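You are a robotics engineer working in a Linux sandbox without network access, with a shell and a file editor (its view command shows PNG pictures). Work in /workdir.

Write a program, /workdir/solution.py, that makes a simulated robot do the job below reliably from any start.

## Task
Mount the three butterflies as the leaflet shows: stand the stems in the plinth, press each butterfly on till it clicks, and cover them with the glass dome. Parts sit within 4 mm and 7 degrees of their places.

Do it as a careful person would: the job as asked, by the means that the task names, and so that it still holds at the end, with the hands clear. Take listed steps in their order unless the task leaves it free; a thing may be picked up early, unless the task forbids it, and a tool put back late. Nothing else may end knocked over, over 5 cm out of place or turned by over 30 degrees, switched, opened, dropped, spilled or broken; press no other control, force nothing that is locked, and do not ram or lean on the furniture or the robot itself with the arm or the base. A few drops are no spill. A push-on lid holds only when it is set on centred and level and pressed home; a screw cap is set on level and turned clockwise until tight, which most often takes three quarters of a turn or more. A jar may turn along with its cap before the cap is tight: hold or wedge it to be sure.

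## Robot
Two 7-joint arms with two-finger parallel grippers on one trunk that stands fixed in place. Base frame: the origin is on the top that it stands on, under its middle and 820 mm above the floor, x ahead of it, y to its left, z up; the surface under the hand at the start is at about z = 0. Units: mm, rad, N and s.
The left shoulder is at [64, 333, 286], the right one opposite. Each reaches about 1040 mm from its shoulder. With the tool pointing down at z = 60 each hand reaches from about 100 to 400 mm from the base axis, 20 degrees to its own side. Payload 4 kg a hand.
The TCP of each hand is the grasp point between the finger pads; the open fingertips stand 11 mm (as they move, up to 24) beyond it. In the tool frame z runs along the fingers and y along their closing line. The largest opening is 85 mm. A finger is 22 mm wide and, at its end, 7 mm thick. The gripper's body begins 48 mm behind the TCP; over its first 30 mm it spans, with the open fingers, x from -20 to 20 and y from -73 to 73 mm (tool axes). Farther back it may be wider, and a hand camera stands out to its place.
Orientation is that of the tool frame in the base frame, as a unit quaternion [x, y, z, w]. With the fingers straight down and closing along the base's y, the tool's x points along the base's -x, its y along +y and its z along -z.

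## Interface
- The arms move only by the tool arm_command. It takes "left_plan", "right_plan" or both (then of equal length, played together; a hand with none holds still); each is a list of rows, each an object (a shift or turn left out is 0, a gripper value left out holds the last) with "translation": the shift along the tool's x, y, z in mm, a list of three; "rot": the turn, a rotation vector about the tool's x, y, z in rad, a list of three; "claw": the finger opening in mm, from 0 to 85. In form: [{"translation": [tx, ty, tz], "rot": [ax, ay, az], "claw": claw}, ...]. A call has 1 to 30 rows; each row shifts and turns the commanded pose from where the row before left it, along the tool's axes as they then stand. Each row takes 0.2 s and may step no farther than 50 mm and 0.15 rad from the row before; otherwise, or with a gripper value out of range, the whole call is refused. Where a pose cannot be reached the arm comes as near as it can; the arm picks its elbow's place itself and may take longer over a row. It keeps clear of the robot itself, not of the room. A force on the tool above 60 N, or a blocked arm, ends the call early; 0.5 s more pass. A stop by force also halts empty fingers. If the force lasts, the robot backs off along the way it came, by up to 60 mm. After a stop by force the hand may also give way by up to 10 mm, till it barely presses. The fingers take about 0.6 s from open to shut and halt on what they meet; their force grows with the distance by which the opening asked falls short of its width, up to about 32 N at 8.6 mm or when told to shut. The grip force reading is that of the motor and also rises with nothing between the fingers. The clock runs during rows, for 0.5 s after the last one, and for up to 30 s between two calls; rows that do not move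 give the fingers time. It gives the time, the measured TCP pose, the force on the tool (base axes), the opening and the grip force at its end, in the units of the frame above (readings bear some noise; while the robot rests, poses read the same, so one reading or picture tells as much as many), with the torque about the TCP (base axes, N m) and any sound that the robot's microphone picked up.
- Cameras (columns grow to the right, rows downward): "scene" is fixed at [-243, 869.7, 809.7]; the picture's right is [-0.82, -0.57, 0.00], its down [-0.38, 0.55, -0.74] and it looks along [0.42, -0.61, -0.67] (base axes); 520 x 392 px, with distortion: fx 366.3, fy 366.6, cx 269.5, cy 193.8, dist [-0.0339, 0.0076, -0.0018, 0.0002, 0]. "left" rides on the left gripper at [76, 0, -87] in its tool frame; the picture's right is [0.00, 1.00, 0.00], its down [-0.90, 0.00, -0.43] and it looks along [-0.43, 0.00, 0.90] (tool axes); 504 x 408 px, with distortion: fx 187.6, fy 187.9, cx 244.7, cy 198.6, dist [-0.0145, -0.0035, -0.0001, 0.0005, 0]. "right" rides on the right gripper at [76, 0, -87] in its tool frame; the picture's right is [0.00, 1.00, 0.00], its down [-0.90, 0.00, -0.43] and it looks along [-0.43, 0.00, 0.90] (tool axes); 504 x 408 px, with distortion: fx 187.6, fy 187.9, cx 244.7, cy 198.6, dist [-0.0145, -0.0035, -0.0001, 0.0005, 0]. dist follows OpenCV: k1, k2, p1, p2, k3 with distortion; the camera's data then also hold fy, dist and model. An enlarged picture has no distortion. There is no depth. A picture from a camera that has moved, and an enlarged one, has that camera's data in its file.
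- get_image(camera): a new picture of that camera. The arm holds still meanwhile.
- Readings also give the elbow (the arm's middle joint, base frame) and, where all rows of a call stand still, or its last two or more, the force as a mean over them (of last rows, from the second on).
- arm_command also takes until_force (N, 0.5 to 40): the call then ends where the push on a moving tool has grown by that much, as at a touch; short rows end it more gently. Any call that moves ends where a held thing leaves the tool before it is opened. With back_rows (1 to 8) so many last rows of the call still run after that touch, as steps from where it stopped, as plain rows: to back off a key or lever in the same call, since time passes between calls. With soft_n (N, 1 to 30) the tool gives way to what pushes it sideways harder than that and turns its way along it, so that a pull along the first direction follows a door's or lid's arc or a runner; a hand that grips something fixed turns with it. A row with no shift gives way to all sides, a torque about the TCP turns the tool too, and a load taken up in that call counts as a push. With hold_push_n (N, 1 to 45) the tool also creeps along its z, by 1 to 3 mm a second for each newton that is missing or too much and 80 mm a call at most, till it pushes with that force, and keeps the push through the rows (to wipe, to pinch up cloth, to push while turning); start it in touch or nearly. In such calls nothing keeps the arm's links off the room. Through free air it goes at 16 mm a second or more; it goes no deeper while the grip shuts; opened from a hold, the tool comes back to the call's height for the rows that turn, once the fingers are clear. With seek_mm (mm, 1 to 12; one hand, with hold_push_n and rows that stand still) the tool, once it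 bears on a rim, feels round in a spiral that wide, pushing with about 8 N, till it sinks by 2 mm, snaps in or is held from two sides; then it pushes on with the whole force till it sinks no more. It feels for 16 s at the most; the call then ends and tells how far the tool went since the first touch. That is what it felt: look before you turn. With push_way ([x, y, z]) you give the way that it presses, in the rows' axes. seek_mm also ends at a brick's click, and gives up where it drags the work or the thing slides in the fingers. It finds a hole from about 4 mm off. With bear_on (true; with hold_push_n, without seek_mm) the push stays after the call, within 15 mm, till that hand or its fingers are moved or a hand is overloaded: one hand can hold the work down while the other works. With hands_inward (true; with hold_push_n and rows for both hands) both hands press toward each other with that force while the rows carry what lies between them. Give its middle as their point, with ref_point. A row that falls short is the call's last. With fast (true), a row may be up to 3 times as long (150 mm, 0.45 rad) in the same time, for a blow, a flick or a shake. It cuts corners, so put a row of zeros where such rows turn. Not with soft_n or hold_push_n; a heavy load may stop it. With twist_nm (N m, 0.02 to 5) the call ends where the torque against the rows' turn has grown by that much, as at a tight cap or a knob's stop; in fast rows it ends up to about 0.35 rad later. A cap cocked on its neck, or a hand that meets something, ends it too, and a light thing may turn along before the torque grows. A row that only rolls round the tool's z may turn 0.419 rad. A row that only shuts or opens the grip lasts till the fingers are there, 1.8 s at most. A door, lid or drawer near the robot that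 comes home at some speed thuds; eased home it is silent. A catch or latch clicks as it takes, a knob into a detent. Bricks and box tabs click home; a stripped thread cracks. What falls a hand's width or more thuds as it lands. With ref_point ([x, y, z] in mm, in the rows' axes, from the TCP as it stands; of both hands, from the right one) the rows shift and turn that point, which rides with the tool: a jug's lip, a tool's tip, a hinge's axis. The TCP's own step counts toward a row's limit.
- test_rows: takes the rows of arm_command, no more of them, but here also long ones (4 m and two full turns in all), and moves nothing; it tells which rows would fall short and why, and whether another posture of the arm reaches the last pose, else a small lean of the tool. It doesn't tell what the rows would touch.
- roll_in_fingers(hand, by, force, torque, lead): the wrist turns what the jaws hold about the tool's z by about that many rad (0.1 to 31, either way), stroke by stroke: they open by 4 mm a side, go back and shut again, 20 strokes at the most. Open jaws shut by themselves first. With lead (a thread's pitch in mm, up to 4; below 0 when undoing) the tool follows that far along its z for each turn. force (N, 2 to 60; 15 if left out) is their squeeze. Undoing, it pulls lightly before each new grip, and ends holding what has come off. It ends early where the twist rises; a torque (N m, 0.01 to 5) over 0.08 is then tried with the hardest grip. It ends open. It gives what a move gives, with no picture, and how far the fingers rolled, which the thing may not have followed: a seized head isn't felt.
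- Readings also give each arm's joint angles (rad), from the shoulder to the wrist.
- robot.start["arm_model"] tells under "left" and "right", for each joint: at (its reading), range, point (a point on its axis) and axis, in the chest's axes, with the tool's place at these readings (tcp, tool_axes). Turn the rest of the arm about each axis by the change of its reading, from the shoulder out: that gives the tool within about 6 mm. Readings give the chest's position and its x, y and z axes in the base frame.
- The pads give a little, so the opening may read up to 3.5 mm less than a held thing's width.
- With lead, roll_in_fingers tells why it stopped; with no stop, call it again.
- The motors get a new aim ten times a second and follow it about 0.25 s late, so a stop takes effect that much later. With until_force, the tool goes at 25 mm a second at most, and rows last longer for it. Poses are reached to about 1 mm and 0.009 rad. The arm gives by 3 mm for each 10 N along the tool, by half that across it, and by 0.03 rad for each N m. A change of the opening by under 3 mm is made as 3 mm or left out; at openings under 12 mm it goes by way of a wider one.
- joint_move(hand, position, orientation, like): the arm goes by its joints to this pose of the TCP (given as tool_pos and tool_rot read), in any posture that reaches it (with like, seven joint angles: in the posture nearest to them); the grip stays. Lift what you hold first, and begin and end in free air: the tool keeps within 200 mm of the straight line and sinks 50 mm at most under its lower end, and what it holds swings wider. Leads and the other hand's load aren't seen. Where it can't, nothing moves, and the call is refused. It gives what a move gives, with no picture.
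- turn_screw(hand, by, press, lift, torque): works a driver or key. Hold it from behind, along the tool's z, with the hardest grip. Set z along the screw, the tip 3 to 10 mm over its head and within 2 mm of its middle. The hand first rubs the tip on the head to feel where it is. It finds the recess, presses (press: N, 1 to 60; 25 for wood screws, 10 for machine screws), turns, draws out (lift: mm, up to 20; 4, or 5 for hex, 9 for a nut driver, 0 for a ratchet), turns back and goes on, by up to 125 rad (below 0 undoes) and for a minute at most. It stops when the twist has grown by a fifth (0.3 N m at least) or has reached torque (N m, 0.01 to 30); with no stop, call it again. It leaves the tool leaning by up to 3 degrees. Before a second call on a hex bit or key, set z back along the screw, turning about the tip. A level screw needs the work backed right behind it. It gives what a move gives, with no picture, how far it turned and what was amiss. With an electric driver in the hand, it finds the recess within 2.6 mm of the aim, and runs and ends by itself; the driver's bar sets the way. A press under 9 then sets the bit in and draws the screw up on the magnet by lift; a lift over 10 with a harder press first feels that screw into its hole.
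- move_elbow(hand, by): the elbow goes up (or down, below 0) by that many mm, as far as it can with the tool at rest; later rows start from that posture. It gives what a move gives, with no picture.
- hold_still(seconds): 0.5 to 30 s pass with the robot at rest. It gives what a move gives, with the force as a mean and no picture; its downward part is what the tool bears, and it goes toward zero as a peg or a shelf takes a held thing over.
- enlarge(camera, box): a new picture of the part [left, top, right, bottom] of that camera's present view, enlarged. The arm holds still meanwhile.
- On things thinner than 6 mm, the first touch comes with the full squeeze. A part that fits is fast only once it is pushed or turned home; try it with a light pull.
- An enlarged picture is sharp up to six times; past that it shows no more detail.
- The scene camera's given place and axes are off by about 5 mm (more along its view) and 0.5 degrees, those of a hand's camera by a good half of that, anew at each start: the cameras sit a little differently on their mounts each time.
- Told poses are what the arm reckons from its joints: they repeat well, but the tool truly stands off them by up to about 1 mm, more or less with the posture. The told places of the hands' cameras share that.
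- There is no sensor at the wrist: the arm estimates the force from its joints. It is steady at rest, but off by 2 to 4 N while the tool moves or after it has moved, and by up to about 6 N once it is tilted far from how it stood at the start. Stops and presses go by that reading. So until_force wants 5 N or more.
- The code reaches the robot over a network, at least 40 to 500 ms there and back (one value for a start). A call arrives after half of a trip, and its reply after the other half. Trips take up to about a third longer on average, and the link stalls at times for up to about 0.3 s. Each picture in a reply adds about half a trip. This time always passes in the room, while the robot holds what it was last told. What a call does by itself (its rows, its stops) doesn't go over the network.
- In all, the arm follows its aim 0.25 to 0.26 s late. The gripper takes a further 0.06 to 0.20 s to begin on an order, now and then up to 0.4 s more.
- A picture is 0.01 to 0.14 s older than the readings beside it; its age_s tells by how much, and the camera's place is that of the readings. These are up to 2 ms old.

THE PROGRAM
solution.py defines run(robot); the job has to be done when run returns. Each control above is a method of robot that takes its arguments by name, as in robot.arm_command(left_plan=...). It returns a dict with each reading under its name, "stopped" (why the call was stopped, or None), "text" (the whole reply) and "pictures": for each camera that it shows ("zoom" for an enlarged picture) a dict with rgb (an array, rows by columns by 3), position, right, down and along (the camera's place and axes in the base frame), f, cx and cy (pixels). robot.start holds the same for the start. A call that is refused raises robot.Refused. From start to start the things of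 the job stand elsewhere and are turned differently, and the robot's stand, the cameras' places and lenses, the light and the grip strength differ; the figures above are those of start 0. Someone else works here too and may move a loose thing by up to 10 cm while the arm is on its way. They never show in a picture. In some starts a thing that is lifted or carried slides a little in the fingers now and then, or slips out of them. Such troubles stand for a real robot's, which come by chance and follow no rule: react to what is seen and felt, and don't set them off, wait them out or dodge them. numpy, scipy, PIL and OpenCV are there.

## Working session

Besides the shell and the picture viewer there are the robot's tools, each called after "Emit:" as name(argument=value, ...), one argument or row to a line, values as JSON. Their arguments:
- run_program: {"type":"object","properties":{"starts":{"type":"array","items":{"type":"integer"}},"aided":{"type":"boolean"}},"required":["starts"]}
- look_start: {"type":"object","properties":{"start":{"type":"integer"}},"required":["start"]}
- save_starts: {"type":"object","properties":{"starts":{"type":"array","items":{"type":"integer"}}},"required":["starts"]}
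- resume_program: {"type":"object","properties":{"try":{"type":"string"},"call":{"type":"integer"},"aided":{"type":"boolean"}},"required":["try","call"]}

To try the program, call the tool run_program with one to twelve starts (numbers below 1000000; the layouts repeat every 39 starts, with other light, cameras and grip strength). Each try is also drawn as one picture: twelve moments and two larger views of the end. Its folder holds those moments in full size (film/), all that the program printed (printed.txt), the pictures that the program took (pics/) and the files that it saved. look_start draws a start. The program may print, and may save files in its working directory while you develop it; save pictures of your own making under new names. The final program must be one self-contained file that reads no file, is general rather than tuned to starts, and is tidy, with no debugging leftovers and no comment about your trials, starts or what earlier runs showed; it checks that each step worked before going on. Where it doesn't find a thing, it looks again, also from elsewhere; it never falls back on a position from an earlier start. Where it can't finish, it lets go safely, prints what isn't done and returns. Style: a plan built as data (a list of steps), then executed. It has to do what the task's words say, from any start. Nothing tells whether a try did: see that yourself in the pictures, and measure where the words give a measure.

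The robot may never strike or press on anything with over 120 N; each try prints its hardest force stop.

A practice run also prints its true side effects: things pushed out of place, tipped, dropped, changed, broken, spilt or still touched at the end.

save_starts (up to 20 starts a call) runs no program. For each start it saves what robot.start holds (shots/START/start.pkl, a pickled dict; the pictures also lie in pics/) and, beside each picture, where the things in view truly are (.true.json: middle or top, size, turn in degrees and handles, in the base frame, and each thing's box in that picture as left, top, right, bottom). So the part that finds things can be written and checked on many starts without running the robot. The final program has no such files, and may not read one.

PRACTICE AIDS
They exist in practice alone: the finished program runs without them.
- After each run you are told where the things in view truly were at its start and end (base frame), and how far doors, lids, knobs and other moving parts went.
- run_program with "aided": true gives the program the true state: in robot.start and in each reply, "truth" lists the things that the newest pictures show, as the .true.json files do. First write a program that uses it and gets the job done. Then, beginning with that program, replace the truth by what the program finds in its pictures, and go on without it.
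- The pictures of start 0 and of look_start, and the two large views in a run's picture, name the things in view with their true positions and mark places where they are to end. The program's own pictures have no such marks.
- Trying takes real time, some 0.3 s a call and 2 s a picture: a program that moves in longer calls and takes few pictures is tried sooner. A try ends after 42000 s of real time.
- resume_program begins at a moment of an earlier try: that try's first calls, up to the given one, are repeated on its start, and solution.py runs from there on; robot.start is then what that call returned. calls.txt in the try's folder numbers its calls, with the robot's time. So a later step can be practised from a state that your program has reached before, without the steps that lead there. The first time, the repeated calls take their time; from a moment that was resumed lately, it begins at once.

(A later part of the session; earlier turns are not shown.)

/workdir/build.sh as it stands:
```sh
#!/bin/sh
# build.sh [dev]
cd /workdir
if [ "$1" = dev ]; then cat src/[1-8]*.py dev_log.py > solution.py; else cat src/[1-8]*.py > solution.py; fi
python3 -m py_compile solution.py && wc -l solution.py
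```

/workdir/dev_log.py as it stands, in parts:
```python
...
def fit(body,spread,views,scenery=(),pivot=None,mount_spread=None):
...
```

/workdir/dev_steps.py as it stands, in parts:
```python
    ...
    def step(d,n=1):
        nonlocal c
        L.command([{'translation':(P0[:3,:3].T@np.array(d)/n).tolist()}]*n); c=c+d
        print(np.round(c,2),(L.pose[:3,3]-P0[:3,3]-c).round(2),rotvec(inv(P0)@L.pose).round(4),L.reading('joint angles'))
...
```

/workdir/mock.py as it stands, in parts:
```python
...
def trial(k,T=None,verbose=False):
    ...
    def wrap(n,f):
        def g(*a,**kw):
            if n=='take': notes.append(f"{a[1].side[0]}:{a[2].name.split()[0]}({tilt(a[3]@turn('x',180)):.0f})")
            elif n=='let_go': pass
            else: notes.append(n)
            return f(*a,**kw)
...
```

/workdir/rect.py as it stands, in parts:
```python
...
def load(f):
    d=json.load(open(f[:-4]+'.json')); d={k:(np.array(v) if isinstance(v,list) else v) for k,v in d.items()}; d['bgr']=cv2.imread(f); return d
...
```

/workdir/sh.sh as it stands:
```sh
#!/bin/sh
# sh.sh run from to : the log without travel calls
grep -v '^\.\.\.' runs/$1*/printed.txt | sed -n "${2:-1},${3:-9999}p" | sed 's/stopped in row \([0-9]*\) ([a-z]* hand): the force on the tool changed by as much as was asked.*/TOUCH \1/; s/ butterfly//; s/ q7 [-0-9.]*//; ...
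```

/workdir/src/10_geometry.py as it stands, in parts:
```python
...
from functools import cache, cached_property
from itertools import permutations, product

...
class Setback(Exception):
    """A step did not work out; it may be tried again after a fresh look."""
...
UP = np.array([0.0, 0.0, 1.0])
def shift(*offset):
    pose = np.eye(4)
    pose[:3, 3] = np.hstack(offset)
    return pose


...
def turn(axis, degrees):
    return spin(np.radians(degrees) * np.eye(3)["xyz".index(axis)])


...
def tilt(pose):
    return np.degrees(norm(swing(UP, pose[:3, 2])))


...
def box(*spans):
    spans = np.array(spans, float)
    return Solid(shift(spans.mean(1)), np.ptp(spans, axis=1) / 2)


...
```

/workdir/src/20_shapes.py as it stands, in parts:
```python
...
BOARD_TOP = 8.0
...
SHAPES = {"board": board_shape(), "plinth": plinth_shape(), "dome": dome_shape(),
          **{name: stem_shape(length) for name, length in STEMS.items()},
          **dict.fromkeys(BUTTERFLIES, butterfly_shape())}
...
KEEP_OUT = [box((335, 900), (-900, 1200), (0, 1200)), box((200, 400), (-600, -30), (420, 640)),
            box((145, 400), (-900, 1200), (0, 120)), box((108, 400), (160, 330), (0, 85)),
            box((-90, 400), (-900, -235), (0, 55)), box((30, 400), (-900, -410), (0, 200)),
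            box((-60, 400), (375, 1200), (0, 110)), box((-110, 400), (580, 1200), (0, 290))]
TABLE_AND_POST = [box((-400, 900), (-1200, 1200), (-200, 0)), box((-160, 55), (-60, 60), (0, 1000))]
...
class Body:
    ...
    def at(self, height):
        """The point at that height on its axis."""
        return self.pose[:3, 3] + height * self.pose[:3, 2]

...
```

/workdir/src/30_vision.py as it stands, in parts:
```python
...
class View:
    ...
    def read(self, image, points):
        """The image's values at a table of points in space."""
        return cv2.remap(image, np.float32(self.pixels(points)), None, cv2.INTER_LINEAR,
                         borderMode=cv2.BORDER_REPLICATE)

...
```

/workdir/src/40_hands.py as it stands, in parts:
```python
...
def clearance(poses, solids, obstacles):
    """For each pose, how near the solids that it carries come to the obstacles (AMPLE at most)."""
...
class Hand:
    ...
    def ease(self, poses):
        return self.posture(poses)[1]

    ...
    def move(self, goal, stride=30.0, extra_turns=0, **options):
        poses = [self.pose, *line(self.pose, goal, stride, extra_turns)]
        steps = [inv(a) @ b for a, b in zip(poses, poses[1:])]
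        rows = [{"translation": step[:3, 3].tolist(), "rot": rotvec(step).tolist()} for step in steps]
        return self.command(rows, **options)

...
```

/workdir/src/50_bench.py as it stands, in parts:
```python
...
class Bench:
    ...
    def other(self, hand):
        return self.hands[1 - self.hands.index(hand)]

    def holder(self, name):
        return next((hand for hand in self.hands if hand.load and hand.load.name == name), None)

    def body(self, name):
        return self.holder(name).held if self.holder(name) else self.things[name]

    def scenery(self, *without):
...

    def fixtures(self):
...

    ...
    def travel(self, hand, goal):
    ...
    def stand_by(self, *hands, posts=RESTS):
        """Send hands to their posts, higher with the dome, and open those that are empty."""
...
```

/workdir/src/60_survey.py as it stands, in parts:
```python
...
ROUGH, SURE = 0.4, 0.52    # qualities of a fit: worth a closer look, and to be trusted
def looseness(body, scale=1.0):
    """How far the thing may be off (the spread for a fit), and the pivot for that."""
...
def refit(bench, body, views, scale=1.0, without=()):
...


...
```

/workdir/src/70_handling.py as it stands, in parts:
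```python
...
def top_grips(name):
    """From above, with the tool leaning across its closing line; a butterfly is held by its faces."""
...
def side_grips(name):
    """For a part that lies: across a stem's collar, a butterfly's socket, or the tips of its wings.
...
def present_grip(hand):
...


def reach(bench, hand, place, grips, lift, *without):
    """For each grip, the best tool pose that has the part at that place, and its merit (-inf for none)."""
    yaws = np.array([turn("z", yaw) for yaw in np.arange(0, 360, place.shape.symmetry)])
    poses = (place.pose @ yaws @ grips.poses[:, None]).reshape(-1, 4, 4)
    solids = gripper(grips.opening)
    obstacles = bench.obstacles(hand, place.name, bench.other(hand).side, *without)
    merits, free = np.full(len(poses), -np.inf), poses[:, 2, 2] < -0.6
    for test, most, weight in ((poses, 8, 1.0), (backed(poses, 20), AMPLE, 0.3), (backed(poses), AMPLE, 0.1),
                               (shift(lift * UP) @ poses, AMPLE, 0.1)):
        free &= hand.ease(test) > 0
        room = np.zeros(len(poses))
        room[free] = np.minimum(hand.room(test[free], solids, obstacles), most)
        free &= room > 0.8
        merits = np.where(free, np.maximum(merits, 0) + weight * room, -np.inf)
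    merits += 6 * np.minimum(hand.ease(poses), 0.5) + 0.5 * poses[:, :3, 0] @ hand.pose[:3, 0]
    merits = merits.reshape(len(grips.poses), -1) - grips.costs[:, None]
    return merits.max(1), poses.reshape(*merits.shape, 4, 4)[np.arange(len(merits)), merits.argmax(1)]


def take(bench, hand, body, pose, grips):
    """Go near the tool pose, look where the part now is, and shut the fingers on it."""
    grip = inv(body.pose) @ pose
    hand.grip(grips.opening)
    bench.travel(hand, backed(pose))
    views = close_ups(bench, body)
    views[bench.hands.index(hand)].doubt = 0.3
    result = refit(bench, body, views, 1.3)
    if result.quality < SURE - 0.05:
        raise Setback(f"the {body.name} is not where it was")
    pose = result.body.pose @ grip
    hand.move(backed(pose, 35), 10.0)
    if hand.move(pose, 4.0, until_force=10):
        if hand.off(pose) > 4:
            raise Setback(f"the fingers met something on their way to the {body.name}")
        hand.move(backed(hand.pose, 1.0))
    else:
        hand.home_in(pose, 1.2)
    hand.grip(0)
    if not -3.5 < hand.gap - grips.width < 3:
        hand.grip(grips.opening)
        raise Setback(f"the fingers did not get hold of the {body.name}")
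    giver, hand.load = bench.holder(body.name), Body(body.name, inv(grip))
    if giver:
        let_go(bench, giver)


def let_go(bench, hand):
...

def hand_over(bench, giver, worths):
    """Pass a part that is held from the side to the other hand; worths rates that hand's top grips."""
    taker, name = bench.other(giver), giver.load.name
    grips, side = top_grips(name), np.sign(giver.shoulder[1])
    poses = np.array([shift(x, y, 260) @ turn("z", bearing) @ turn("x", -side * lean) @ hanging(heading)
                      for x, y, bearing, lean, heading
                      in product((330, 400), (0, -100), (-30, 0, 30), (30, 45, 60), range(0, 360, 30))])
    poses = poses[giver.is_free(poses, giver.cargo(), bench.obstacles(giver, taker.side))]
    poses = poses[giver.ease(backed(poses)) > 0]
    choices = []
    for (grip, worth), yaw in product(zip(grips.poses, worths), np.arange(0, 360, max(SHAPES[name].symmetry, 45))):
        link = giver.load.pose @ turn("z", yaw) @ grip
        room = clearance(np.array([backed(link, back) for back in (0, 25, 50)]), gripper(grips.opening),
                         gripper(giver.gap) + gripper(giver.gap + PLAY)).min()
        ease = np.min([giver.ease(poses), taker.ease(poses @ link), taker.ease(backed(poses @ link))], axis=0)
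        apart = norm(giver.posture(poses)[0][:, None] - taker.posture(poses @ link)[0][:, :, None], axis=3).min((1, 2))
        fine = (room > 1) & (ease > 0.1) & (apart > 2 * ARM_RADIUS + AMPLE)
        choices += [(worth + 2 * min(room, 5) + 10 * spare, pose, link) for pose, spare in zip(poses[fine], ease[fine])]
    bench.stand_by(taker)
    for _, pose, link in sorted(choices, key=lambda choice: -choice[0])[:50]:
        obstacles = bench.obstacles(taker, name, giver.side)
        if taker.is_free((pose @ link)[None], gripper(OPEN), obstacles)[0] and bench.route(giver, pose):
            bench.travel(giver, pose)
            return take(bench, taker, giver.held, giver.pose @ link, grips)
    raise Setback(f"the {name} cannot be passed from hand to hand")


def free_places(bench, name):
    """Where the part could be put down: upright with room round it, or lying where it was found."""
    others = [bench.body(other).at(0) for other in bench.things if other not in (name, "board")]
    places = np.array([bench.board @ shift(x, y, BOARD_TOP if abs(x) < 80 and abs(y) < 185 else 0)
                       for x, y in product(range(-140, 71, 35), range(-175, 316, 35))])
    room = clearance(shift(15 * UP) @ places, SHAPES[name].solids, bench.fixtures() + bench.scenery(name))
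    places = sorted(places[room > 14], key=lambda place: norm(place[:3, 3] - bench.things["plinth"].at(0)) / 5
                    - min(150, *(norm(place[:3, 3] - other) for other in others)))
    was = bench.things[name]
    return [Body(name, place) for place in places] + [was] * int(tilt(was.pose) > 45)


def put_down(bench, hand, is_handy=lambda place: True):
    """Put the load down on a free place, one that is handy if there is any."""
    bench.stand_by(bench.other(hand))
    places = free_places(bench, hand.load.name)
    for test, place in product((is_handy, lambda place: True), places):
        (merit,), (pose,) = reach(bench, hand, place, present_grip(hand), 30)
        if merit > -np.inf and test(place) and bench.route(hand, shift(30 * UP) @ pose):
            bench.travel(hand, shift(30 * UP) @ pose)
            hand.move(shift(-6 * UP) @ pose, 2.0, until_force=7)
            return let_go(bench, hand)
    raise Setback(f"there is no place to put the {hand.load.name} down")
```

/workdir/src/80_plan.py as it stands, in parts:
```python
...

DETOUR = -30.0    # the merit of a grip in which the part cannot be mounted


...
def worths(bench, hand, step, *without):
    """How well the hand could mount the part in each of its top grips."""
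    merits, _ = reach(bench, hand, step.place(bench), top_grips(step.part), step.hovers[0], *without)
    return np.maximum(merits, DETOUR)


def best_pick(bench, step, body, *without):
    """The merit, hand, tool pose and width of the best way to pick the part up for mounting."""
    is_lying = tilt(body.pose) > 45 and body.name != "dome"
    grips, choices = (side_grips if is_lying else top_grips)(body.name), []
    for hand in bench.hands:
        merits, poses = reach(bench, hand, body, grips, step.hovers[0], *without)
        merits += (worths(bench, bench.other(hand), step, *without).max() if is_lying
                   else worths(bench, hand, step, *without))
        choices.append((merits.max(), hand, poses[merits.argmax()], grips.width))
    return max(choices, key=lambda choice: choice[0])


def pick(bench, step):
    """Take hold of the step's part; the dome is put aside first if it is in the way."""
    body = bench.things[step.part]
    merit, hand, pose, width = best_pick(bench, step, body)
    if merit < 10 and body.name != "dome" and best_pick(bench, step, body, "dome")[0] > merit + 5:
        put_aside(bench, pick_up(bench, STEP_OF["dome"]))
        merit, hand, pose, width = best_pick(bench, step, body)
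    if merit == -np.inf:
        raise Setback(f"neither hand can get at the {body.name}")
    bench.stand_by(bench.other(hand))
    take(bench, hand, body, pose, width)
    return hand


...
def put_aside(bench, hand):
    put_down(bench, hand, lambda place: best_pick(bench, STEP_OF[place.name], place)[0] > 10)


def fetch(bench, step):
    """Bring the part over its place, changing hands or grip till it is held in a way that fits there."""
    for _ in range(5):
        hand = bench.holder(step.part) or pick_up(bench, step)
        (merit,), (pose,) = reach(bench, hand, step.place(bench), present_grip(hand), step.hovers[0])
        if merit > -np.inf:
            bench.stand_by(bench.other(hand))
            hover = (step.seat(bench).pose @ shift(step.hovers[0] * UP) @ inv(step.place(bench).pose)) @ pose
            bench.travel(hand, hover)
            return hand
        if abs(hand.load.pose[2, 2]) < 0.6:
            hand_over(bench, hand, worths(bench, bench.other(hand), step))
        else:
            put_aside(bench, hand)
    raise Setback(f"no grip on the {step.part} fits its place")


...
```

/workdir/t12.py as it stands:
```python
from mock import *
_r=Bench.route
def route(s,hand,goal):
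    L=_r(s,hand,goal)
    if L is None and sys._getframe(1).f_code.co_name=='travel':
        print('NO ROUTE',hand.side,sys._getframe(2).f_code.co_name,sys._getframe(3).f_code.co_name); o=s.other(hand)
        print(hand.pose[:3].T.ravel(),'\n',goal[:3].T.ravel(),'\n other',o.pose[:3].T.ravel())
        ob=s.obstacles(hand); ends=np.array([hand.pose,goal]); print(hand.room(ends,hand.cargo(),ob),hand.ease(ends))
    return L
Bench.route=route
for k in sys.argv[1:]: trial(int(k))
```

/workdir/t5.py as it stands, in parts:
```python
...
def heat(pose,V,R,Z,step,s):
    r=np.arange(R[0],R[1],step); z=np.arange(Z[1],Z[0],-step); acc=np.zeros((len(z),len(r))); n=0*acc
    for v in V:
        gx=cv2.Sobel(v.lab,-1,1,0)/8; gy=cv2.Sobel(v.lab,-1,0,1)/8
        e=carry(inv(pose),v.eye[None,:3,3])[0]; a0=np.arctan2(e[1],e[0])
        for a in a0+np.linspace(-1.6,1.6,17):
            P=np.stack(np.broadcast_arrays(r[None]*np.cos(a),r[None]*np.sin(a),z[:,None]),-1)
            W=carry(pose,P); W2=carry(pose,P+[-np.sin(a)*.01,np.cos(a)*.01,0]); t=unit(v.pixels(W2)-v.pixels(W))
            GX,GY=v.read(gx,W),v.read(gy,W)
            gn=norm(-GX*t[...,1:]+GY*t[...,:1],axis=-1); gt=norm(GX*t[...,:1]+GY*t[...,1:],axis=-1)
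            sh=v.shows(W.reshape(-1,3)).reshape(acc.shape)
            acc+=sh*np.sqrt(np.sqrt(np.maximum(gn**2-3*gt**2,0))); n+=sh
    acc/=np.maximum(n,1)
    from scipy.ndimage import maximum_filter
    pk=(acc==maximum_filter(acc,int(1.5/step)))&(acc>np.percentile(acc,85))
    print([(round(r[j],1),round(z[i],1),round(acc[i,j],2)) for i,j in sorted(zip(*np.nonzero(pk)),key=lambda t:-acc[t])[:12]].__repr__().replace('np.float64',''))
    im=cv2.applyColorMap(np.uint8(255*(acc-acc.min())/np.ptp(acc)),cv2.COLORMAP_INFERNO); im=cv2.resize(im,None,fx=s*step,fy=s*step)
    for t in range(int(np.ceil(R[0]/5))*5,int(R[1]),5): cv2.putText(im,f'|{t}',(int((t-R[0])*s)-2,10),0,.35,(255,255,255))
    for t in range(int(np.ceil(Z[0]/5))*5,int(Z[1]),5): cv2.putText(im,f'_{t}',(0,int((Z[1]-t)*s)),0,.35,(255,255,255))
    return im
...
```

View /workdir/m.png

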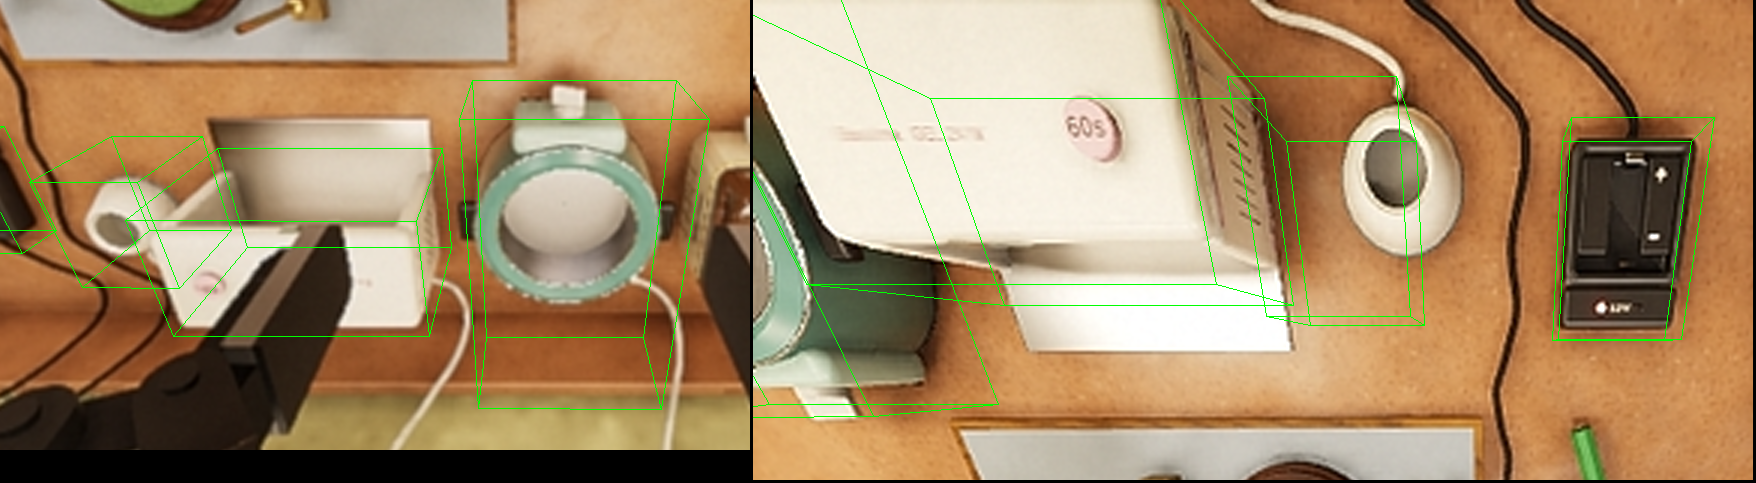

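```bash
cd /workdir && python3 - <<'E'
s=open('src/20_shapes.py').read()
s=s.replace("""            box((145, 400), (-900, 1200), (0, 120)), box((108, 400), (160, 330), (0, 85)),
            box((-90, 400), (-900, -235), (0, 55)), box((30, 400), (-900, -410), (0, 200)),
""","""            box((175, 400), (-900, 1200), (0, 120)), box((140, 400), (-900, 1200), (0, 15)),
            box((108, 400), (160, 330), (0, 85)), box((-90, 400), (-900, -240), (0, 35)),
            box((-90, 400), (-900, -260), (0, 55)), box((30, 400), (-900, -410), (0, 200)),
""")
open('src/20_shapes.py','w').write(s)

s=open('src/70_handling.py').read()
a=s.index("def free_places(")
s=s[:a]+'''def free_places(bench, name):
    """Where the part could be put down, the roomiest spots near the plinth first; upright, then lying."""
    others = [bench.body(other).at(0) for other in bench.things if other not in (name, "board")]
    spots = sorted((bench.board @ shift(x, y, 3 + BOARD_TOP * (abs(x) < 80 and abs(y) < 185))
                    for x, y in product(range(-140, 71, 35), range(-175, 316, 35))),
                   key=lambda spot: norm(spot[:3, 3] - bench.things["plinth"].at(0)) / 5
                   - min(150, *(norm(spot[:3, 3] - other) for other in others)))
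    lying = [shift(0, 0, 7) @ turn("z", heading) @ turn("y", 95) @ shift(0, 0, -15) for heading in range(0, 360, 45)]
    places = np.array([spot @ stance for stances in ([np.eye(4)], lying * (name != "dome"))
                       for spot, stance in product(spots, stances)])
    room = clearance(shift(15 * UP) @ places, SHAPES[name].solids, bench.fixtures() + bench.scenery(name))
    return [Body(name, place) for place in places[room > 14]]


def put_down(bench, hand, is_handy=lambda place: True):
    """Put the load down on a free place, one that is handy if there is any."""
    bench.stand_by(bench.other(hand))
    tries = ((place, *reach(bench, hand, place, present_grip(hand), 30)) for place in free_places(bench, hand.load.name))
    options = list(islice(((place, pose) for place, (merit,), (pose,) in tries if merit > -np.inf), 40))
    for test, (place, pose) in product((is_handy, lambda place: True), options):
        if test(place) and bench.route(hand, shift(25 * UP) @ pose):
            bench.travel(hand, shift(25 * UP) @ pose)
            hand.move(shift(-9 * UP) @ pose, 2.0, until_force=7)
            return let_go(bench, hand)
    raise Setback(f"there is no place to put the {hand.load.name} down")
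'''
s=s.replace('''    """Pass a part that is held from the side to the other hand; worths rates that hand's top grips."""''','''    """Pass a part that is held from the side to the other hand, if that can be done.

    worths rates the top grips of that hand.
    """''')
s=s.replace('''            return take(bench, taker, giver.held, giver.pose @ link, grips)
    raise Setback(f"the {name} cannot be passed from hand to hand")
''','''            take(bench, taker, giver.held, giver.pose @ link, grips)
            return True
    return False
''')
s=s.replace('''        free &= hand.ease(test) > 0
        room = np.zeros(len(poses))
        room[free] = np.minimum(hand.room(test[free], solids, obstacles), most)
''','''        free &= hand.ease(test) > 0
        room = np.zeros(len(poses))
        if free.any():
            room[free] = np.minimum(hand.room(test[free], solids, obstacles), most)
''')
s=s.replace('''    result = refit(bench, body, views, 1.3)
    if result.quality < SURE - 0.05:''','''    spread, pivot = looseness(body, 1.3)
    if not bench.holder(body.name) and tilt(body.pose) < 30:
        spread[2] = 0.4
    result = fit(body, spread, views, bench.scenery(body.name), pivot)
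    if result.quality < SURE - 0.05:''')
open('src/70_handling.py','w').write(s)

s=open('src/10_geometry.py').read()
s=s.replace("from itertools import permutations","from itertools import islice, permutations")
open('src/10_geometry.py','w').write(s)

s=open('src/80_plan.py').read()
s=s.replace('''DETOUR = -30.0    # the merit of a grip in which the part cannot be mounted
''','''HANDY = 8.0    # the merit from which on a way to pick a part up is a good one
''')
s=s.replace('''    """How well the hand could mount the part in each of its top grips."""''','''    """How well the hand could mount the part in each of its top grips: 0 at best, -25 for not at all."""''')
s=s.replace("    return np.maximum(merits, DETOUR)","    return np.maximum(merits / 2 - 10, -25)")
a=s.index("def best_pick("); b=s.index("def pick(")
s=s[:a]+'''def best_pick(bench, step, body, *without):
    """The merit, hand, tool pose and kind of grip of the best way to pick the part up for mounting."""
    is_lying, choices = tilt(body.pose) > 45 and body.name != "dome", []
    for hand in bench.hands:
        worth = worths(bench, bench.other(hand) if is_lying else hand, step, *without)
        for grips in side_grips(body.name) if is_lying else [top_grips(body.name)]:
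            merits, poses = reach(bench, hand, body, grips, step.hovers[0], *without)
            merits += max(worth.max(), -5) if is_lying else worth
            choices.append((merits.max(), hand, poses[merits.argmax()], grips))
    return max(choices, key=lambda choice: choice[0])


'''+s[b:]
s=s.replace("merit, hand, pose, width","merit, hand, pose, grips").replace("take(bench, hand, body, pose, width)","take(bench, hand, body, pose, grips)")
s=s.replace('if merit < 10 and body.name != "dome" and best_pick(bench, step, body, "dome")[0] > merit + 5:','if merit < HANDY and body.name != "dome" and best_pick(bench, step, body, "dome")[0] > merit + 4:')
s=s.replace("place)[0] > 10)","place)[0] > HANDY)")
s=s.replace('''        if abs(hand.load.pose[2, 2]) < 0.6:
            hand_over(bench, hand, worths(bench, bench.other(hand), step))
        else:
            put_aside(bench, hand)
''','''        is_held_from_the_side = hand.load.pose[2, 2] > -0.7
        if not (is_held_from_the_side and hand_over(bench, hand, worths(bench, bench.other(hand), step))):
            put_aside(bench, hand)
''')
s=s.replace("for _ in range(5):\n        hand = bench.holder","for _ in range(6):\n        hand = bench.holder")
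open('src/80_plan.py','w').write(s)
s=open('mock.py').read()
s=s.replace("""({tilt(a[3]@turn('x',180)):.0f})")""","""({tilt(a[3]@turn('x',180)):.0f}{'w' if a[4].width>40 else ''})")""")
open('mock.py','w').write(s)
E
./build.sh; (python3 t12.py $(seq 0 2 38) > o1.txt 2>&1 & python3 t12.py $(seq 1 2 37) > o2.txt 2>&1; wait) & sleep 570; cat o1.txt o2.txt | sed 's/np.float64//g; s/  */ /g' | cut -c1-300
```

```text
1455 solution.py
0 [ 275. -250.] r:long(10) l:medium(0) l:short(10) r:yellow(30) r:dome(0) put_down l:orange(4) hand_over r:orange(58) l:blue(20) r:dome(0) OK calls 152 rows 1254 ease -0.06 cpu 35
2 [ 275. -250.] r:long(10) l:medium(0) l:short(0) r:yellow(30) l:orange(20) r:blue(26w) hand_over l:blue(65) r:dome(0) OK calls 142 rows 1192 ease 0.02 cpu 28
4 [ 275. -250.] r:long(10) l:medium(0) l:short(0) r:yellow(30) l:orange(20) l:blue(20) r:dome(0) OK calls 127 rows 1073 ease -0.07 cpu 25
6 [ 275. -250.] r:long(10) l:medium(0) l:short(0) l:yellow(9) hand_over r:yellow(63) l:orange(20) l:blue(4) hand_over r:blue(48) r:dome(0) OK calls 144 rows 1253 ease 0.02 cpu 30
8 [ 325. -200.] l:long(0) l:medium(0) l:short(0) r:yellow(20) l:orange(20) l:blue(8w) hand_over r:blue(60) r:dome(0) OK calls 133 rows 1131 ease 0.10 cpu 45
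10 [ 325. -200.] r:long(10) l:medium(0) l:short(0) r:yellow(20) l:orange(20) l:blue(8) hand_over r:blue(35) r:dome(0) OK calls 140 rows 1235 ease 0.11 cpu 72
12 [ 325. -250.] r:long(10) l:medium(10) l:short(0) r:yellow(20) r:orange(20) l:blue(20) r:dome(0) OK calls 135 rows 1164 ease -0.01 cpu 74
14 [ 275. -250.] r:long(10) l:medium(0) l:short(10) r:yellow(30) l:orange(20) l:blue(13w) hand_over r:blue(48) r:dome(0) OK calls 135 rows 1122 ease -0.01 cpu 38
16 [ 275. -250.] r:long(10) l:medium(0) l:short(0) l:yellow(14) hand_over r:yellow(64) l:orange(20) r:blue(24w) hand_over put_down [Setback: neither hand can get at the blue butterfly] [Setback: neither hand can get at the blue butterfly] [Not mounted: blue butterfly, dome] calls 121 rows 1002 ease 
18 [ 275. -250.] r:long(10) l:medium(0) l:short(10) r:yellow(30) l:orange(20) l:blue(20) r:dome(0) OK calls 128 rows 1048 ease -0.01 cpu 30
20 [ 275. -250.] r:long(10) l:medium(10) r:short(20) r:yellow(30) l:orange(20) l:blue(20) r:dome(0) OK calls 126 rows 985 ease 0.07 cpu 32
22 [ 275. -250.] r:long(10) l:medium(0) l:short(0) r:yellow(30) l:orange(20) l:blue(17w) hand_over r:blue(39) r:dome(0) OK calls 136 rows 1175 ease 0.01 cpu 36
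1 [ 275. -250.] r:long(10) l:medium(0) l:short(0) r:yellow(30) l:orange(20) l:blue(3) hand_over r:blue(52) r:dome(0) OK calls 138 rows 1106 ease 0.04 cpu 31
3 [ 275. -250.] r:long(10) l:medium(0) l:short(0) r:yellow(30) l:orange(20) l:blue(20) r:dome(0) OK calls 128 rows 1063 ease 0.04 cpu 26
5 [ 275. -250.] r:long(10) l:medium(0) l:short(0) r:yellow(30) l:orange(20) [Setback: neither hand can get at the blue butterfly] [Setback: neither hand can get at the blue butterfly] [Not mounted: blue butterfly, dome] calls 97 rows 802 ease 0.01 cpu 20
7 [ 325. -250.] r:long(10) l:medium(10) r:short(20) r:yellow(20) r:orange(20) r:blue(20w) hand_over l:blue(58) r:dome(0) OK calls 147 rows 1299 ease 0.02 cpu 78
9 [ 325. -250.] r:long(10) l:medium(10) l:short(10) r:yellow(20) r:orange(20) r:blue(10) hand_over l:blue(52) r:dome(0) OK calls 147 rows 1314 ease 0.01 cpu 71
11 [ 275. -250.] r:long(10) l:medium(10) l:short(0) r:yellow(30) l:orange(20) r:dome(0) put_down l:blue(2) hand_over r:blue(50) r:dome(0) OK calls 157 rows 1229 ease 0.01 cpu 40
13 [ 325. -200.] l:long(0) l:medium(10) l:short(10) r:yellow(20) l:orange(20) l:blue(10) r:dome(0) OK calls 134 rows 1119 ease 0.01 cpu 76
NO ROUTE right stand_by mount
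[ -0.3 0.8 -0.5 0.8 0.5 0.5 0.6 -0.2 -0.8 49.4 -268.1 188.7] 
 [ 1. 0. -0. 0. -1. 0. -0. -0. -1. 275. -610. 330.] 
 other [ -0. -1. 0. -1. 0. 0. -0. -0. -1. 264.5 -287.8 169.4]
[20. 20.] [0.1 0.5]
15 [ 275. -250.] r:long(10) l:medium(0) l:short(0) r:yellow(30) l:orange(12w) hand_over r:orange(62) put_down l:orange(0) [Setback: the right hand has no free way] l:blue(20) r:dome(0) OK calls 155 rows 1297 ease -0.01 cpu 39
17 [ 275. -250.] r:long(10) l:medium(0) l:short(10) r:yellow(30) l:orange(15w) hand_over r:orange(52) l:blue(20) r:dome(0) OK calls 138 rows 1192 ease -0.09 cpu 38
19 [ 275. -250.] r:long(10) l:medium(0) l:short(0) r:yellow(30) l:orange(20) l:blue(20) r:dome(0) OK calls 132 rows 1134 ease -0.08 cpu 30
21 [ 275. -250.] r:long(10) l:medium(0) l:short(0) r:yellow(30) l:orange(20) l:blue(20) r:dome(0) OK calls 129 rows 1066 ease 0.08 cpu 29
23 [ 325. -200.] l:long(0) l:medium(0) l:short(0) r:yellow(20) l:orange(20) l:blue(10) r:dome(0) OK calls 125 rows 1045 ease -0.03 cpu 47
```

```bash
cd /workdir; sleep 200; cat o1.txt o2.txt | sed 's/np.float64//g; s/  */ /g' | awk '$1>23' | cut -c1-260; ./build.sh dev
```

```text
24 [ 325. -200.] r:long(10) l:medium(10) l:short(0) r:yellow(20) l:orange(20) l:blue(10) r:dome(0) OK calls 134 rows 1097 ease 0.08 cpu 85
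26 [ 275. -250.] r:long(10) l:medium(0) l:short(0) r:yellow(30) l:orange(20) l:blue(20) r:dome(0) OK calls 128 rows 1100 ease 0.04 cpu 28
28 [ 275. -250.] r:long(10) l:medium(0) l:short(0) r:yellow(30) l:orange(20) l:blue(20) r:dome(0) OK calls 126 rows 1062 ease 0.08 cpu 28
30 [ 275. -250.] r:long(10) l:medium(0) l:short(10) r:yellow(30) l:orange(20) l:blue(20) r:dome(0) OK calls 126 rows 1026 ease -0.01 cpu 31
32 [ 275. -250.] r:long(10) l:medium(0) l:short(0) l:yellow(14) hand_over put_down [Setback: neither hand can get at the yellow butterfly] [Setback: neither hand can get at the yellow butterfly] [Not mounted: yellow butterfly, orange butterfly, blue butterfly,
34 [ 275. -250.] r:long(10) l:medium(0) l:short(0) r:yellow(30) l:orange(20) l:blue(5) hand_over r:blue(65) r:dome(0) OK calls 132 rows 1085 ease 0.04 cpu 32
36 [ 275. -300.] r:long(10) l:medium(10) r:short(20) r:yellow(20) r:orange(20) r:blue(20) r:dome(10) OK calls 127 rows 1023 ease 0.04 cpu 42
38 [ 275. -250.] r:long(10) l:medium(0) l:short(0) r:yellow(30) l:orange(20) l:blue(20) r:dome(0) OK calls 127 rows 1100 ease -0.03 cpu 29
NO ROUTE right stand_by mount
[ -0.3 0.8 -0.5 0.8 0.5 0.5 0.6 -0.2 -0.8 49.4 -268.1 188.7] 
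 [ 1. 0. -0. 0. -1. 0. -0. -0. -1. 275. -610. 330.] 
 other [ -0. -1. 0. -1. 0. 0. -0. -0. -1. 264.5 -287.8 169.4]
[20. 20.] [0.1 0.5]
25 [ 275. -250.] r:long(10) l:medium(0) l:short(10) r:yellow(30) l:orange(20) l:blue(0) hand_over r:blue(55) r:dome(0) OK calls 140 rows 1177 ease -0.01 cpu 38
27 [ 275. -250.] r:long(10) l:medium(0) l:short(0) r:yellow(30) l:orange(20) l:blue(20) r:dome(0) OK calls 129 rows 1094 ease 0.08 cpu 29
29 [ 275. -250.] r:long(10) l:medium(0) l:short(0) r:yellow(30) l:orange(20) l:blue(20) r:dome(0) OK calls 133 rows 1144 ease 0.04 cpu 29
31 [ 275. -250.] r:long(10) l:medium(0) l:short(0) r:yellow(30) l:orange(1) hand_over put_down [Setback: neither hand can get at the orange butterfly] [Setback: neither hand can get at the orange butterfly] [Not mounted: orange butterfly, blue butterfly, dome]
33 [ 275. -250.] r:long(10) l:medium(0) l:short(0) r:yellow(30) l:orange(20) l:blue(20) r:dome(0) OK calls 128 rows 1072 ease 0.04 cpu 29
35 [ 275. -250.] r:long(10) l:medium(10) r:short(20) l:yellow(9) hand_over r:yellow(63) l:orange(20) l:blue(9) hand_over r:blue(48) r:dome(0) OK calls 154 rows 1249 ease 0.03 cpu 45
37 [ 275. -250.] r:long(10) l:medium(10) r:short(20) r:yellow(30) l:orange(20) l:blue(2) hand_over r:blue(52) r:dome(0) OK calls 138 rows 1043 ease 0.02 cpu 41
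1498 solution.py
```

Emit:
run_program(
  starts=[14,0],
  aided=true,
)

```text
start 14: the program ran to its end; ended at 956 s after 574 calls; force stops 0; side effects: none; picture: runs/017_start14/film.png
truly, at the start (base frame, mm): long brass stem middle [315.0, -203.0, 65.0], turned -90.0 degrees; medium brass stem middle [239.0, -203.0, 50.0], turned -90.0 degrees; short brass stem middle [277.0, -203.0, 35.0], turned -90.0 degrees; glass dome middle [239.0, -108.0, 98.0], turned -58.0 degrees; blue enamel butterfly middle [197.0, -398.0, 13.0], turned 180.0 degrees; orange enamel butterfly middle [297.0, -421.0, 38.0], turned -90.0 degrees; yellow enamel butterfly middle [255.0, -421.0, 38.0], turned -90.0 degrees; wax warmer plug middle [618.0, 50.0, 260.0], turned -90.0 degrees; battery charger plug middle [618.0, -505.0, 260.0], turned -90.0 degrees; oil diffuser plug middle [618.0, -640.0, 260.0], turned -90.0 degrees; nail lamp plug middle [618.0, -150.0, 260.0], turned -90.0 degrees; curling wand plug middle [618.0, -440.0, 260.0], turned -90.0 degrees; lavender oil bottle pump middle [349.0, -715.0, 157.0], slid to -0.0 (shut 0.0, open 14.0); oil diffuser lid middle [490.0, -700.0, 108.0], turned to -0.0 degrees (shut 0.0, open 100.0); make-up lamp switch middle [618.0, -240.0, 375.0], turned to 50.0 degrees (shut 0.0, open 50.0); toothbrush charger plug middle [618.0, -350.0, 260.0], turned -90.0 degrees
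truly, at the end (base frame, mm): long brass stem middle [296.0, -306.0, 67.0], turned -90.0 degrees; medium brass stem middle [265.0, -288.0, 52.0], turned -60.0 degrees; short brass stem middle [264.0, -324.0, 37.0], turned 165.0 degrees; glass dome middle [311.0, -75.0, 98.0], turned 18.0 degrees; blue enamel butterfly middle [296.0, -306.0, 131.0], turned -89.0 degrees; orange enamel butterfly middle [265.0, -288.0, 101.0], turned -88.0 degrees; yellow enamel butterfly middle [264.0, -324.0, 71.0], turned -89.0 degrees; lavender oil bottle pump middle [349.0, -715.0, 157.0], slid to -0.0 (shut 0.0, open 14.0); hair dryer switch middle [313.0, 263.0, 48.0], turned to -0.0 degrees (shut 0.0, open 50.0); roller heater lid middle [484.0, 215.0, 102.0], turned to -0.0 degrees (shut 0.0, open 95.0); hair dryer middle [295.0, 230.0, 36.0], turned -90.0 degrees; curling wand switch middle [235.0, -530.0, 44.0], turned to -0.0 degrees (shut 0.0, open 50.0); lavender oil bottle middle [355.0, -715.0, 67.0], turned -90.0 degrees; curling wand middle [240.0, -630.0, 18.0], turned -90.0 degrees; roller heater switch middle [415.0, 140.0, 28.0], turned to -0.0 degrees (shut 0.0, open 50.0); oil diffuser lid middle [490.0, -700.0, 108.0], turned to -0.0 degrees (shut 0.0, open 100.0)
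truly, parts that move: lavender oil bottle pump slides from 0 (shut) to 14 (open) mm: -0 at the start, -0 to -0 on the way, -0 at the end; oil diffuser lid turns from 0 (shut) to 100 (open) degrees: -0 at the start, -0 to -0 on the way, -0 at the end; make-up lamp switch turns from 0 (shut) to 50 (open) degrees: 50 at the start, 50 to 50 on the way, 50 at the end; wax heat dial turns from 0 (shut) to 140 (open) degrees: 0 at the start, 0 to 0 on the way, 0 at the end; curling wand switch turns from 0 (shut) to 50 (open) degrees: -0 at the start, -0 to -0 on the way, -0 at the end; nail lamp button slides from 0 (shut) to 3 (open) mm: -0 at the start, -0 to -0 on the way, -0 at the end; hair dryer switch turns from 0 (shut) to 50 (open) degrees: -0 at the start, -0 to -0 on the way, -0 at the end; roller heater lid turns from 0 (shut) to 95 (open) degrees: -0 at the start, -0 to -0 on the way, -0 at the end
...................................................................................
......................................................................................................................................................
......................................................................................................................................................
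......................................................................................................................................................
......................................................................................................................................................
......................................................................................................................................................
......................................................................................................................................................
......................................................................................................................................................
......................................................................................................................................................
......................................................................................................................................................
......................................................................................................................................................
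......................................................................................................................................................
......................................................................................................................................................
......................................................................................................................................................
......................................................................................................................................................
......................................................................................................................................................
......................................................................................................................................................

start 0: the program ran to its end; ended at 663 s after 303 calls; force stops 0; side effects: none; picture: runs/017_start0/film.png
truly, at the start (base frame, mm): long brass stem middle [315.0, -203.0, 65.0], turned -90.0 degrees; medium brass stem middle [239.0, -203.0, 50.0], turned -90.0 degrees; short brass stem middle [290.0, -56.0, 31.0], turned -31.0 degrees; glass dome middle [196.0, -99.0, 98.0], turned -83.0 degrees; blue enamel butterfly middle [213.0, -421.0, 38.0], turned -90.0 degrees; orange enamel butterfly middle [184.0, -198.0, 12.0], turned -92.0 degrees; yellow enamel butterfly middle [255.0, -421.0, 38.0], turned -90.0 degrees; nail lamp plug middle [618.0, -150.0, 260.0], turned -90.0 degrees; wax warmer plug middle [618.0, 50.0, 260.0], turned -90.0 degrees; curling wand plug middle [618.0, -440.0, 260.0], turned -90.0 degrees; battery charger plug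 middle [618.0, -505.0, 260.0], turned -90.0 degrees; curling wand cord middle [500.0, -446.0, 49.0]; toothbrush charger plug middle [618.0, -350.0, 260.0], turned -90.0 degrees; nail lamp button middle [505.0, -275.0, 109.0], slid to -0.0 (shut 0.0, open 3.0); rechargeable cell middle [341.0, -531.0, 8.0], turned -70.0 degrees; battery charger cord middle [600.0, -489.0, 86.0]
truly, at the end (base frame, mm): long brass stem middle [296.0, -306.0, 67.0], turned -90.0 degrees; medium brass stem middle [264.0, -287.0, 52.0], turned -89.0 degrees; short brass stem middle [265.0, -324.0, 37.0], turned -166.0 degrees; glass dome middle [275.0, -305.0, 114.0], turned -78.0 degrees; blue enamel butterfly middle [296.0, -306.0, 131.0], turned -90.0 degrees; orange enamel butterfly middle [264.0, -287.0, 101.0], turned -90.0 degrees; yellow enamel butterfly middle [265.0, -324.0, 71.0], turned -90.0 degrees; lavender oil bottle pump middle [349.0, -715.0, 157.0], slid to -0.0 (shut 0.0, open 14.0); hair dryer switch middle [313.0, 263.0, 48.0], turned to -0.0 degrees (shut 0.0, open 50.0); roller heater lid middle [484.0, 215.0, 102.0], turned to -0.0 degrees (shut 0.0, open 95.0); hair dryer middle [295.0, 230.0, 36.0], turned -90.0 degrees; curling wand switch middle [235.0, -530.0, 44.0], turned to -0.0 degrees (shut 0.0, open 50.0); lavender oil bottle middle [355.0, -715.0, 67.0], turned -90.0 degrees; curling wand middle [240.0, -630.0, 18.0], turned -90.0 degrees; roller heater switch middle [415.0, 140.0, 28.0], turned to -0.0 degrees (shut 0.0, open 50.0); hot roller middle [320.0, 320.0, 30.0], turned 90.0 degrees
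truly, parts that move: nail lamp button slides from 0 (shut) to 3 (open) mm: -0 at the start, -0 to -0 on the way, -0 at the end; wax heat dial turns from 0 (shut) to 140 (open) degrees: 0 at the start, 0 to 0 on the way, 0 at the end; curling wand switch turns from 0 (shut) to 50 (open) degrees: -0 at the start, -0 to -0 on the way, -0 at the end; lavender oil bottle pump slides from 0 (shut) to 14 (open) mm: -0 at the start, -0 to -0 on the way, -0 at the end; oil diffuser lid turns from 0 (shut) to 100 (open) degrees: -0 at the start, -0 to -0 on the way, -0 at the end; hair dryer switch turns from 0 (shut) to 50 (open) degrees: -0 at the start, -0 to -0 on the way, -0 at the end; roller heater lid turns from 0 (shut) to 95 (open) degrees: -0 at the start, -0 to -0 on the way, -0 at the end; roller heater switch turns from 0 (shut) to 50 (open) degrees: -0 at the start, -0 to -0 on the way, -0 at the end
...................................................................................
......................................................................................................................................................
......................................................................................................................................................
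......................................................................................................................................................
......................................................................................................................................................
......................................................................................................................................................
......................................................................................................................................................
......................................................................................................................................................
......................................................................................................................................................
......................................................................................................................................................
......................................................................................................................................................
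......................................................................................................................................................
......................................................................................................................................................
......................................................................................................................................................
......................................................................................................................................................
......................................................................................................................................................
......................................................................................................................................................
```

```bash
cd /workdir; for r in 017_start14 017_start0; do echo == $r; grep -n "Setback\|mounted\|cpu" runs/$r/printed.txt; done; ./sh.sh 017_start14 | grep -n "take blue\|take dome\|gauge dome\|gauge blue" | head -20 | cut -c1-190; echo; ./sh.sh 017_start0 | grep  "take \|gauge " | cut -c1-190
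```

```text
== 017_start14
279:Setback: the dome is not seen in the fingers
323:Setback: neither hand can get at the short stem
349:Setback: the short stem is not where it was
381:Setback: neither hand can get at the short stem
391:Setback: neither hand can get at the short stem
401:Setback: neither hand can get at the short stem
411:Setback: neither hand can get at the short stem
421:Setback: neither hand can get at the short stem
431:Setback: neither hand can get at the short stem
441:Setback: neither hand can get at the short stem
451:Setback: neither hand can get at the short stem
461:Setback: neither hand can get at the short stem
464:Not mounted: short stem, yellow butterfly, dome
465:cpu 175 pics 370
== 017_start0
323:The butterflies are mounted and covered.
324:cpu 118 pics 92
210:F109 take blue [ 197.3 -419.5 15.2] tilt 98.1 yaw 89.7 q 0.76 sh [0.82 0.7 ] seen [1. 1.] pics [71, 72] moved 0.8 err [ 0.4 0.2 -0.8] tilt 97
220:F110 take blue [317. 11.8 223.7] tilt 47.3 yaw -95.8 q 0.80 sh [0.8 0.8] seen [0.99 0.86] pics [73, 74] moved 0.9 err [ 0.3 -0. -0.4] tilt 47
235:F113 gauge blue [ 297.1 -305.3 131.5] tilt 0.4 yaw -177.8 q 0.70 sh [0.89 0.59 0.65] seen [0.47 0.52 0.57] pics [75, 76, 77] moved 0.7 err [-0. 0.8 0.5] tilt 0
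260:F121 take dome [ 240.7 -106.4 6.9] tilt 0.6 yaw 0.0 q 0.63 sh [0.66 0.61] seen [0.86 0.93] pics [80, 81] moved 2.2 err [ 0.8 1.1 -1.6] tilt 0
271:F123 gauge dome [ 274.5 -305.1 172.5] tilt 0.4 yaw 0.5 q 0.68 sh [0.81 0.76 0.54] seen [0.57 0.57 0.91] pics [82, 83, 84] moved 1.4 err [-0.1 0.6 -0. ] tilt 0
277:F125 gauge dome [ 276.5 -306.4 48.2] tilt 0.2 yaw 4.0 q 0.51 sh [0.49 0.51 0.53] seen [0.57 0.57 0.86] pics [85, 86, 87] moved 0.6 err [ 0.3 0.5 -0.3] tilt 0
278:F126 gauge dome [ 276.4 -306.5 48.1] tilt 0.1 yaw 3.7 q 0.51 sh [0.48 0.51 0.52] seen [0.58 0.58 0.87] pics [85, 86, 87] moved 0.7 err [ 0.2 0.5 -0.4] tilt 0

F89 take long stem [ 314.5 -203.2 12. ] tilt 0.0 yaw 0.1 q 0.85 sh [0.86 0.83] seen [0.89 0.92] pics [36, 37] moved 0.5 err [-0.5 -0.2 -0.5] tilt 0
F91 gauge long stem [ 294. -306.5 47.4] tilt 0.7 yaw 0.2 q 0.81 sh [0.84 0.82 0.79] seen [0.65 0.76 0.77] pics [38, 39, 40] moved 1.6 err [-1.4 -0.5 -0.1] tilt 0
F94 take medium stem [ 237.4 -202.7 12.3] tilt 0.2 yaw 0.1 q 0.79 sh [0.79 0.8 ] seen [0.94 0.86] pics [43, 44] moved 0.8 err [-1.5 0.2 -0.2] tilt 0
F96 gauge medium stem [ 262.9 -287.5 46.2] tilt 0.4 yaw -0.2 q 0.72 sh [0.74 0.78 0.64] seen [0.68 0.67 0.77] pics [45, 46, 47] moved 0.8 err [-0.8 0.5 -0.3] tilt 0
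F100 take short stem [288.1 -55.7 8.2] tilt 1.1 yaw -0.0 q 0.70 sh [0.7 0. ] seen [1. 0.] pics [50, 51] moved 0.7 err [-1.6 -0. -0.3] tilt 0
F102 gauge short stem [ 263.9 -324.1 46.4] tilt 1.0 yaw -134.7 q 0.65 sh [0.71 0.56 0.66] seen [0.61 0.38 0.48] pics [52, 53, 54] moved 0.5 err [ 0.1 0.2 -0.1] tilt 1
F107 take yellow [ 254.7 -419.6 15.2] tilt 0.2 yaw 0.3 q 0.88 sh [0. 0.88] seen [0. 0.8] pics [57, 58] moved 1.4 err [-0.2 1.4 -0.8] tilt 0
F110 gauge yellow [ 263.8 -325.9 73.2] tilt 0.9 yaw 1.5 q 0.71 sh [0.68 0.66 0.76] seen [0.45 0.55 0.74] pics [59, 60, 61] moved 2.2 err [-0.4 -0.7 0.2] tilt 1
F116 take dome [195.3 -98.7 6.3] tilt 0.1 yaw 0.0 q 0.62 sh [0.62 0.62] seen [0.87 0.96] pics [64, 65] moved 0.8 err [-0.8 0.5 -2.2] tilt 0
F117 take orange [ 198.9 -198.1 19.5] tilt 114.0 yaw -179.8 q 0.72 sh [0.69 0.73] seen [0.7 1. ] pics [66, 67] moved 4.8 err [-1.2 -0.1 -0.4] tilt 114
F118 take orange [ 392.8 -113.1 245. ] tilt 60.2 yaw -97.3 q 0.80 sh [0.75 0.82] seen [0.35 0.84] pics [68, 69] moved 0.9 err [-0.7 -0.1 0.9] tilt 60
F121 gauge orange [ 263.9 -287.3 101. ] tilt 0.4 yaw -179.5 q 0.74 sh [0.81 0.81 0.62] seen [0.51 0.47 0.58] pics [70, 71, 72] moved 0.6 err [-0.1 -0.4 -0. ] tilt 0
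F128 take blue [ 212.9 -421.1 15.6] tilt 0.4 yaw 0.0 q 0.69 sh [0.69 0.7 ] seen [0.91 0.94] pics [75, 76] moved 0.5 err [-0.2 -0. -0.4] tilt 0
F131 gauge blue [ 299.2 -310.8 134.1] tilt 3.7 yaw 1.6 q 0.69 sh [0.78 0.79 0.5 ] seen [0.62 0.6 0.61] pics [77, 78, 79] moved 1.5 err [-0.7 -0.8 0.1] tilt 3
F139 take dome [307.5 -75.6 6. ] tilt 0.2 yaw -0.1 q 0.68 sh [0.71 0.66] seen [0.77 0.77] pics [82, 83] moved 1.5 err [-1.6 -0.3 -2.5] tilt 0
F141 gauge dome [ 274.1 -305.9 175.3] tilt 0.3 yaw 1.3 q 0.61 sh [0.82 0.66 0.46] seen [0.57 0.57 0.93] pics [84, 85, 86] moved 3.0 err [-0.3 -0.1 0.8] tilt 0
F143 gauge dome [ 271.6 -307.1 45.7] tilt 0.3 yaw -2.8 q 0.53 sh [0.53 0.53 0.54] seen [0.55 0.77 0.88] pics [87, 88, 89] moved 2.8 err [-2.1 -0.9 -0.8] tilt 0
```

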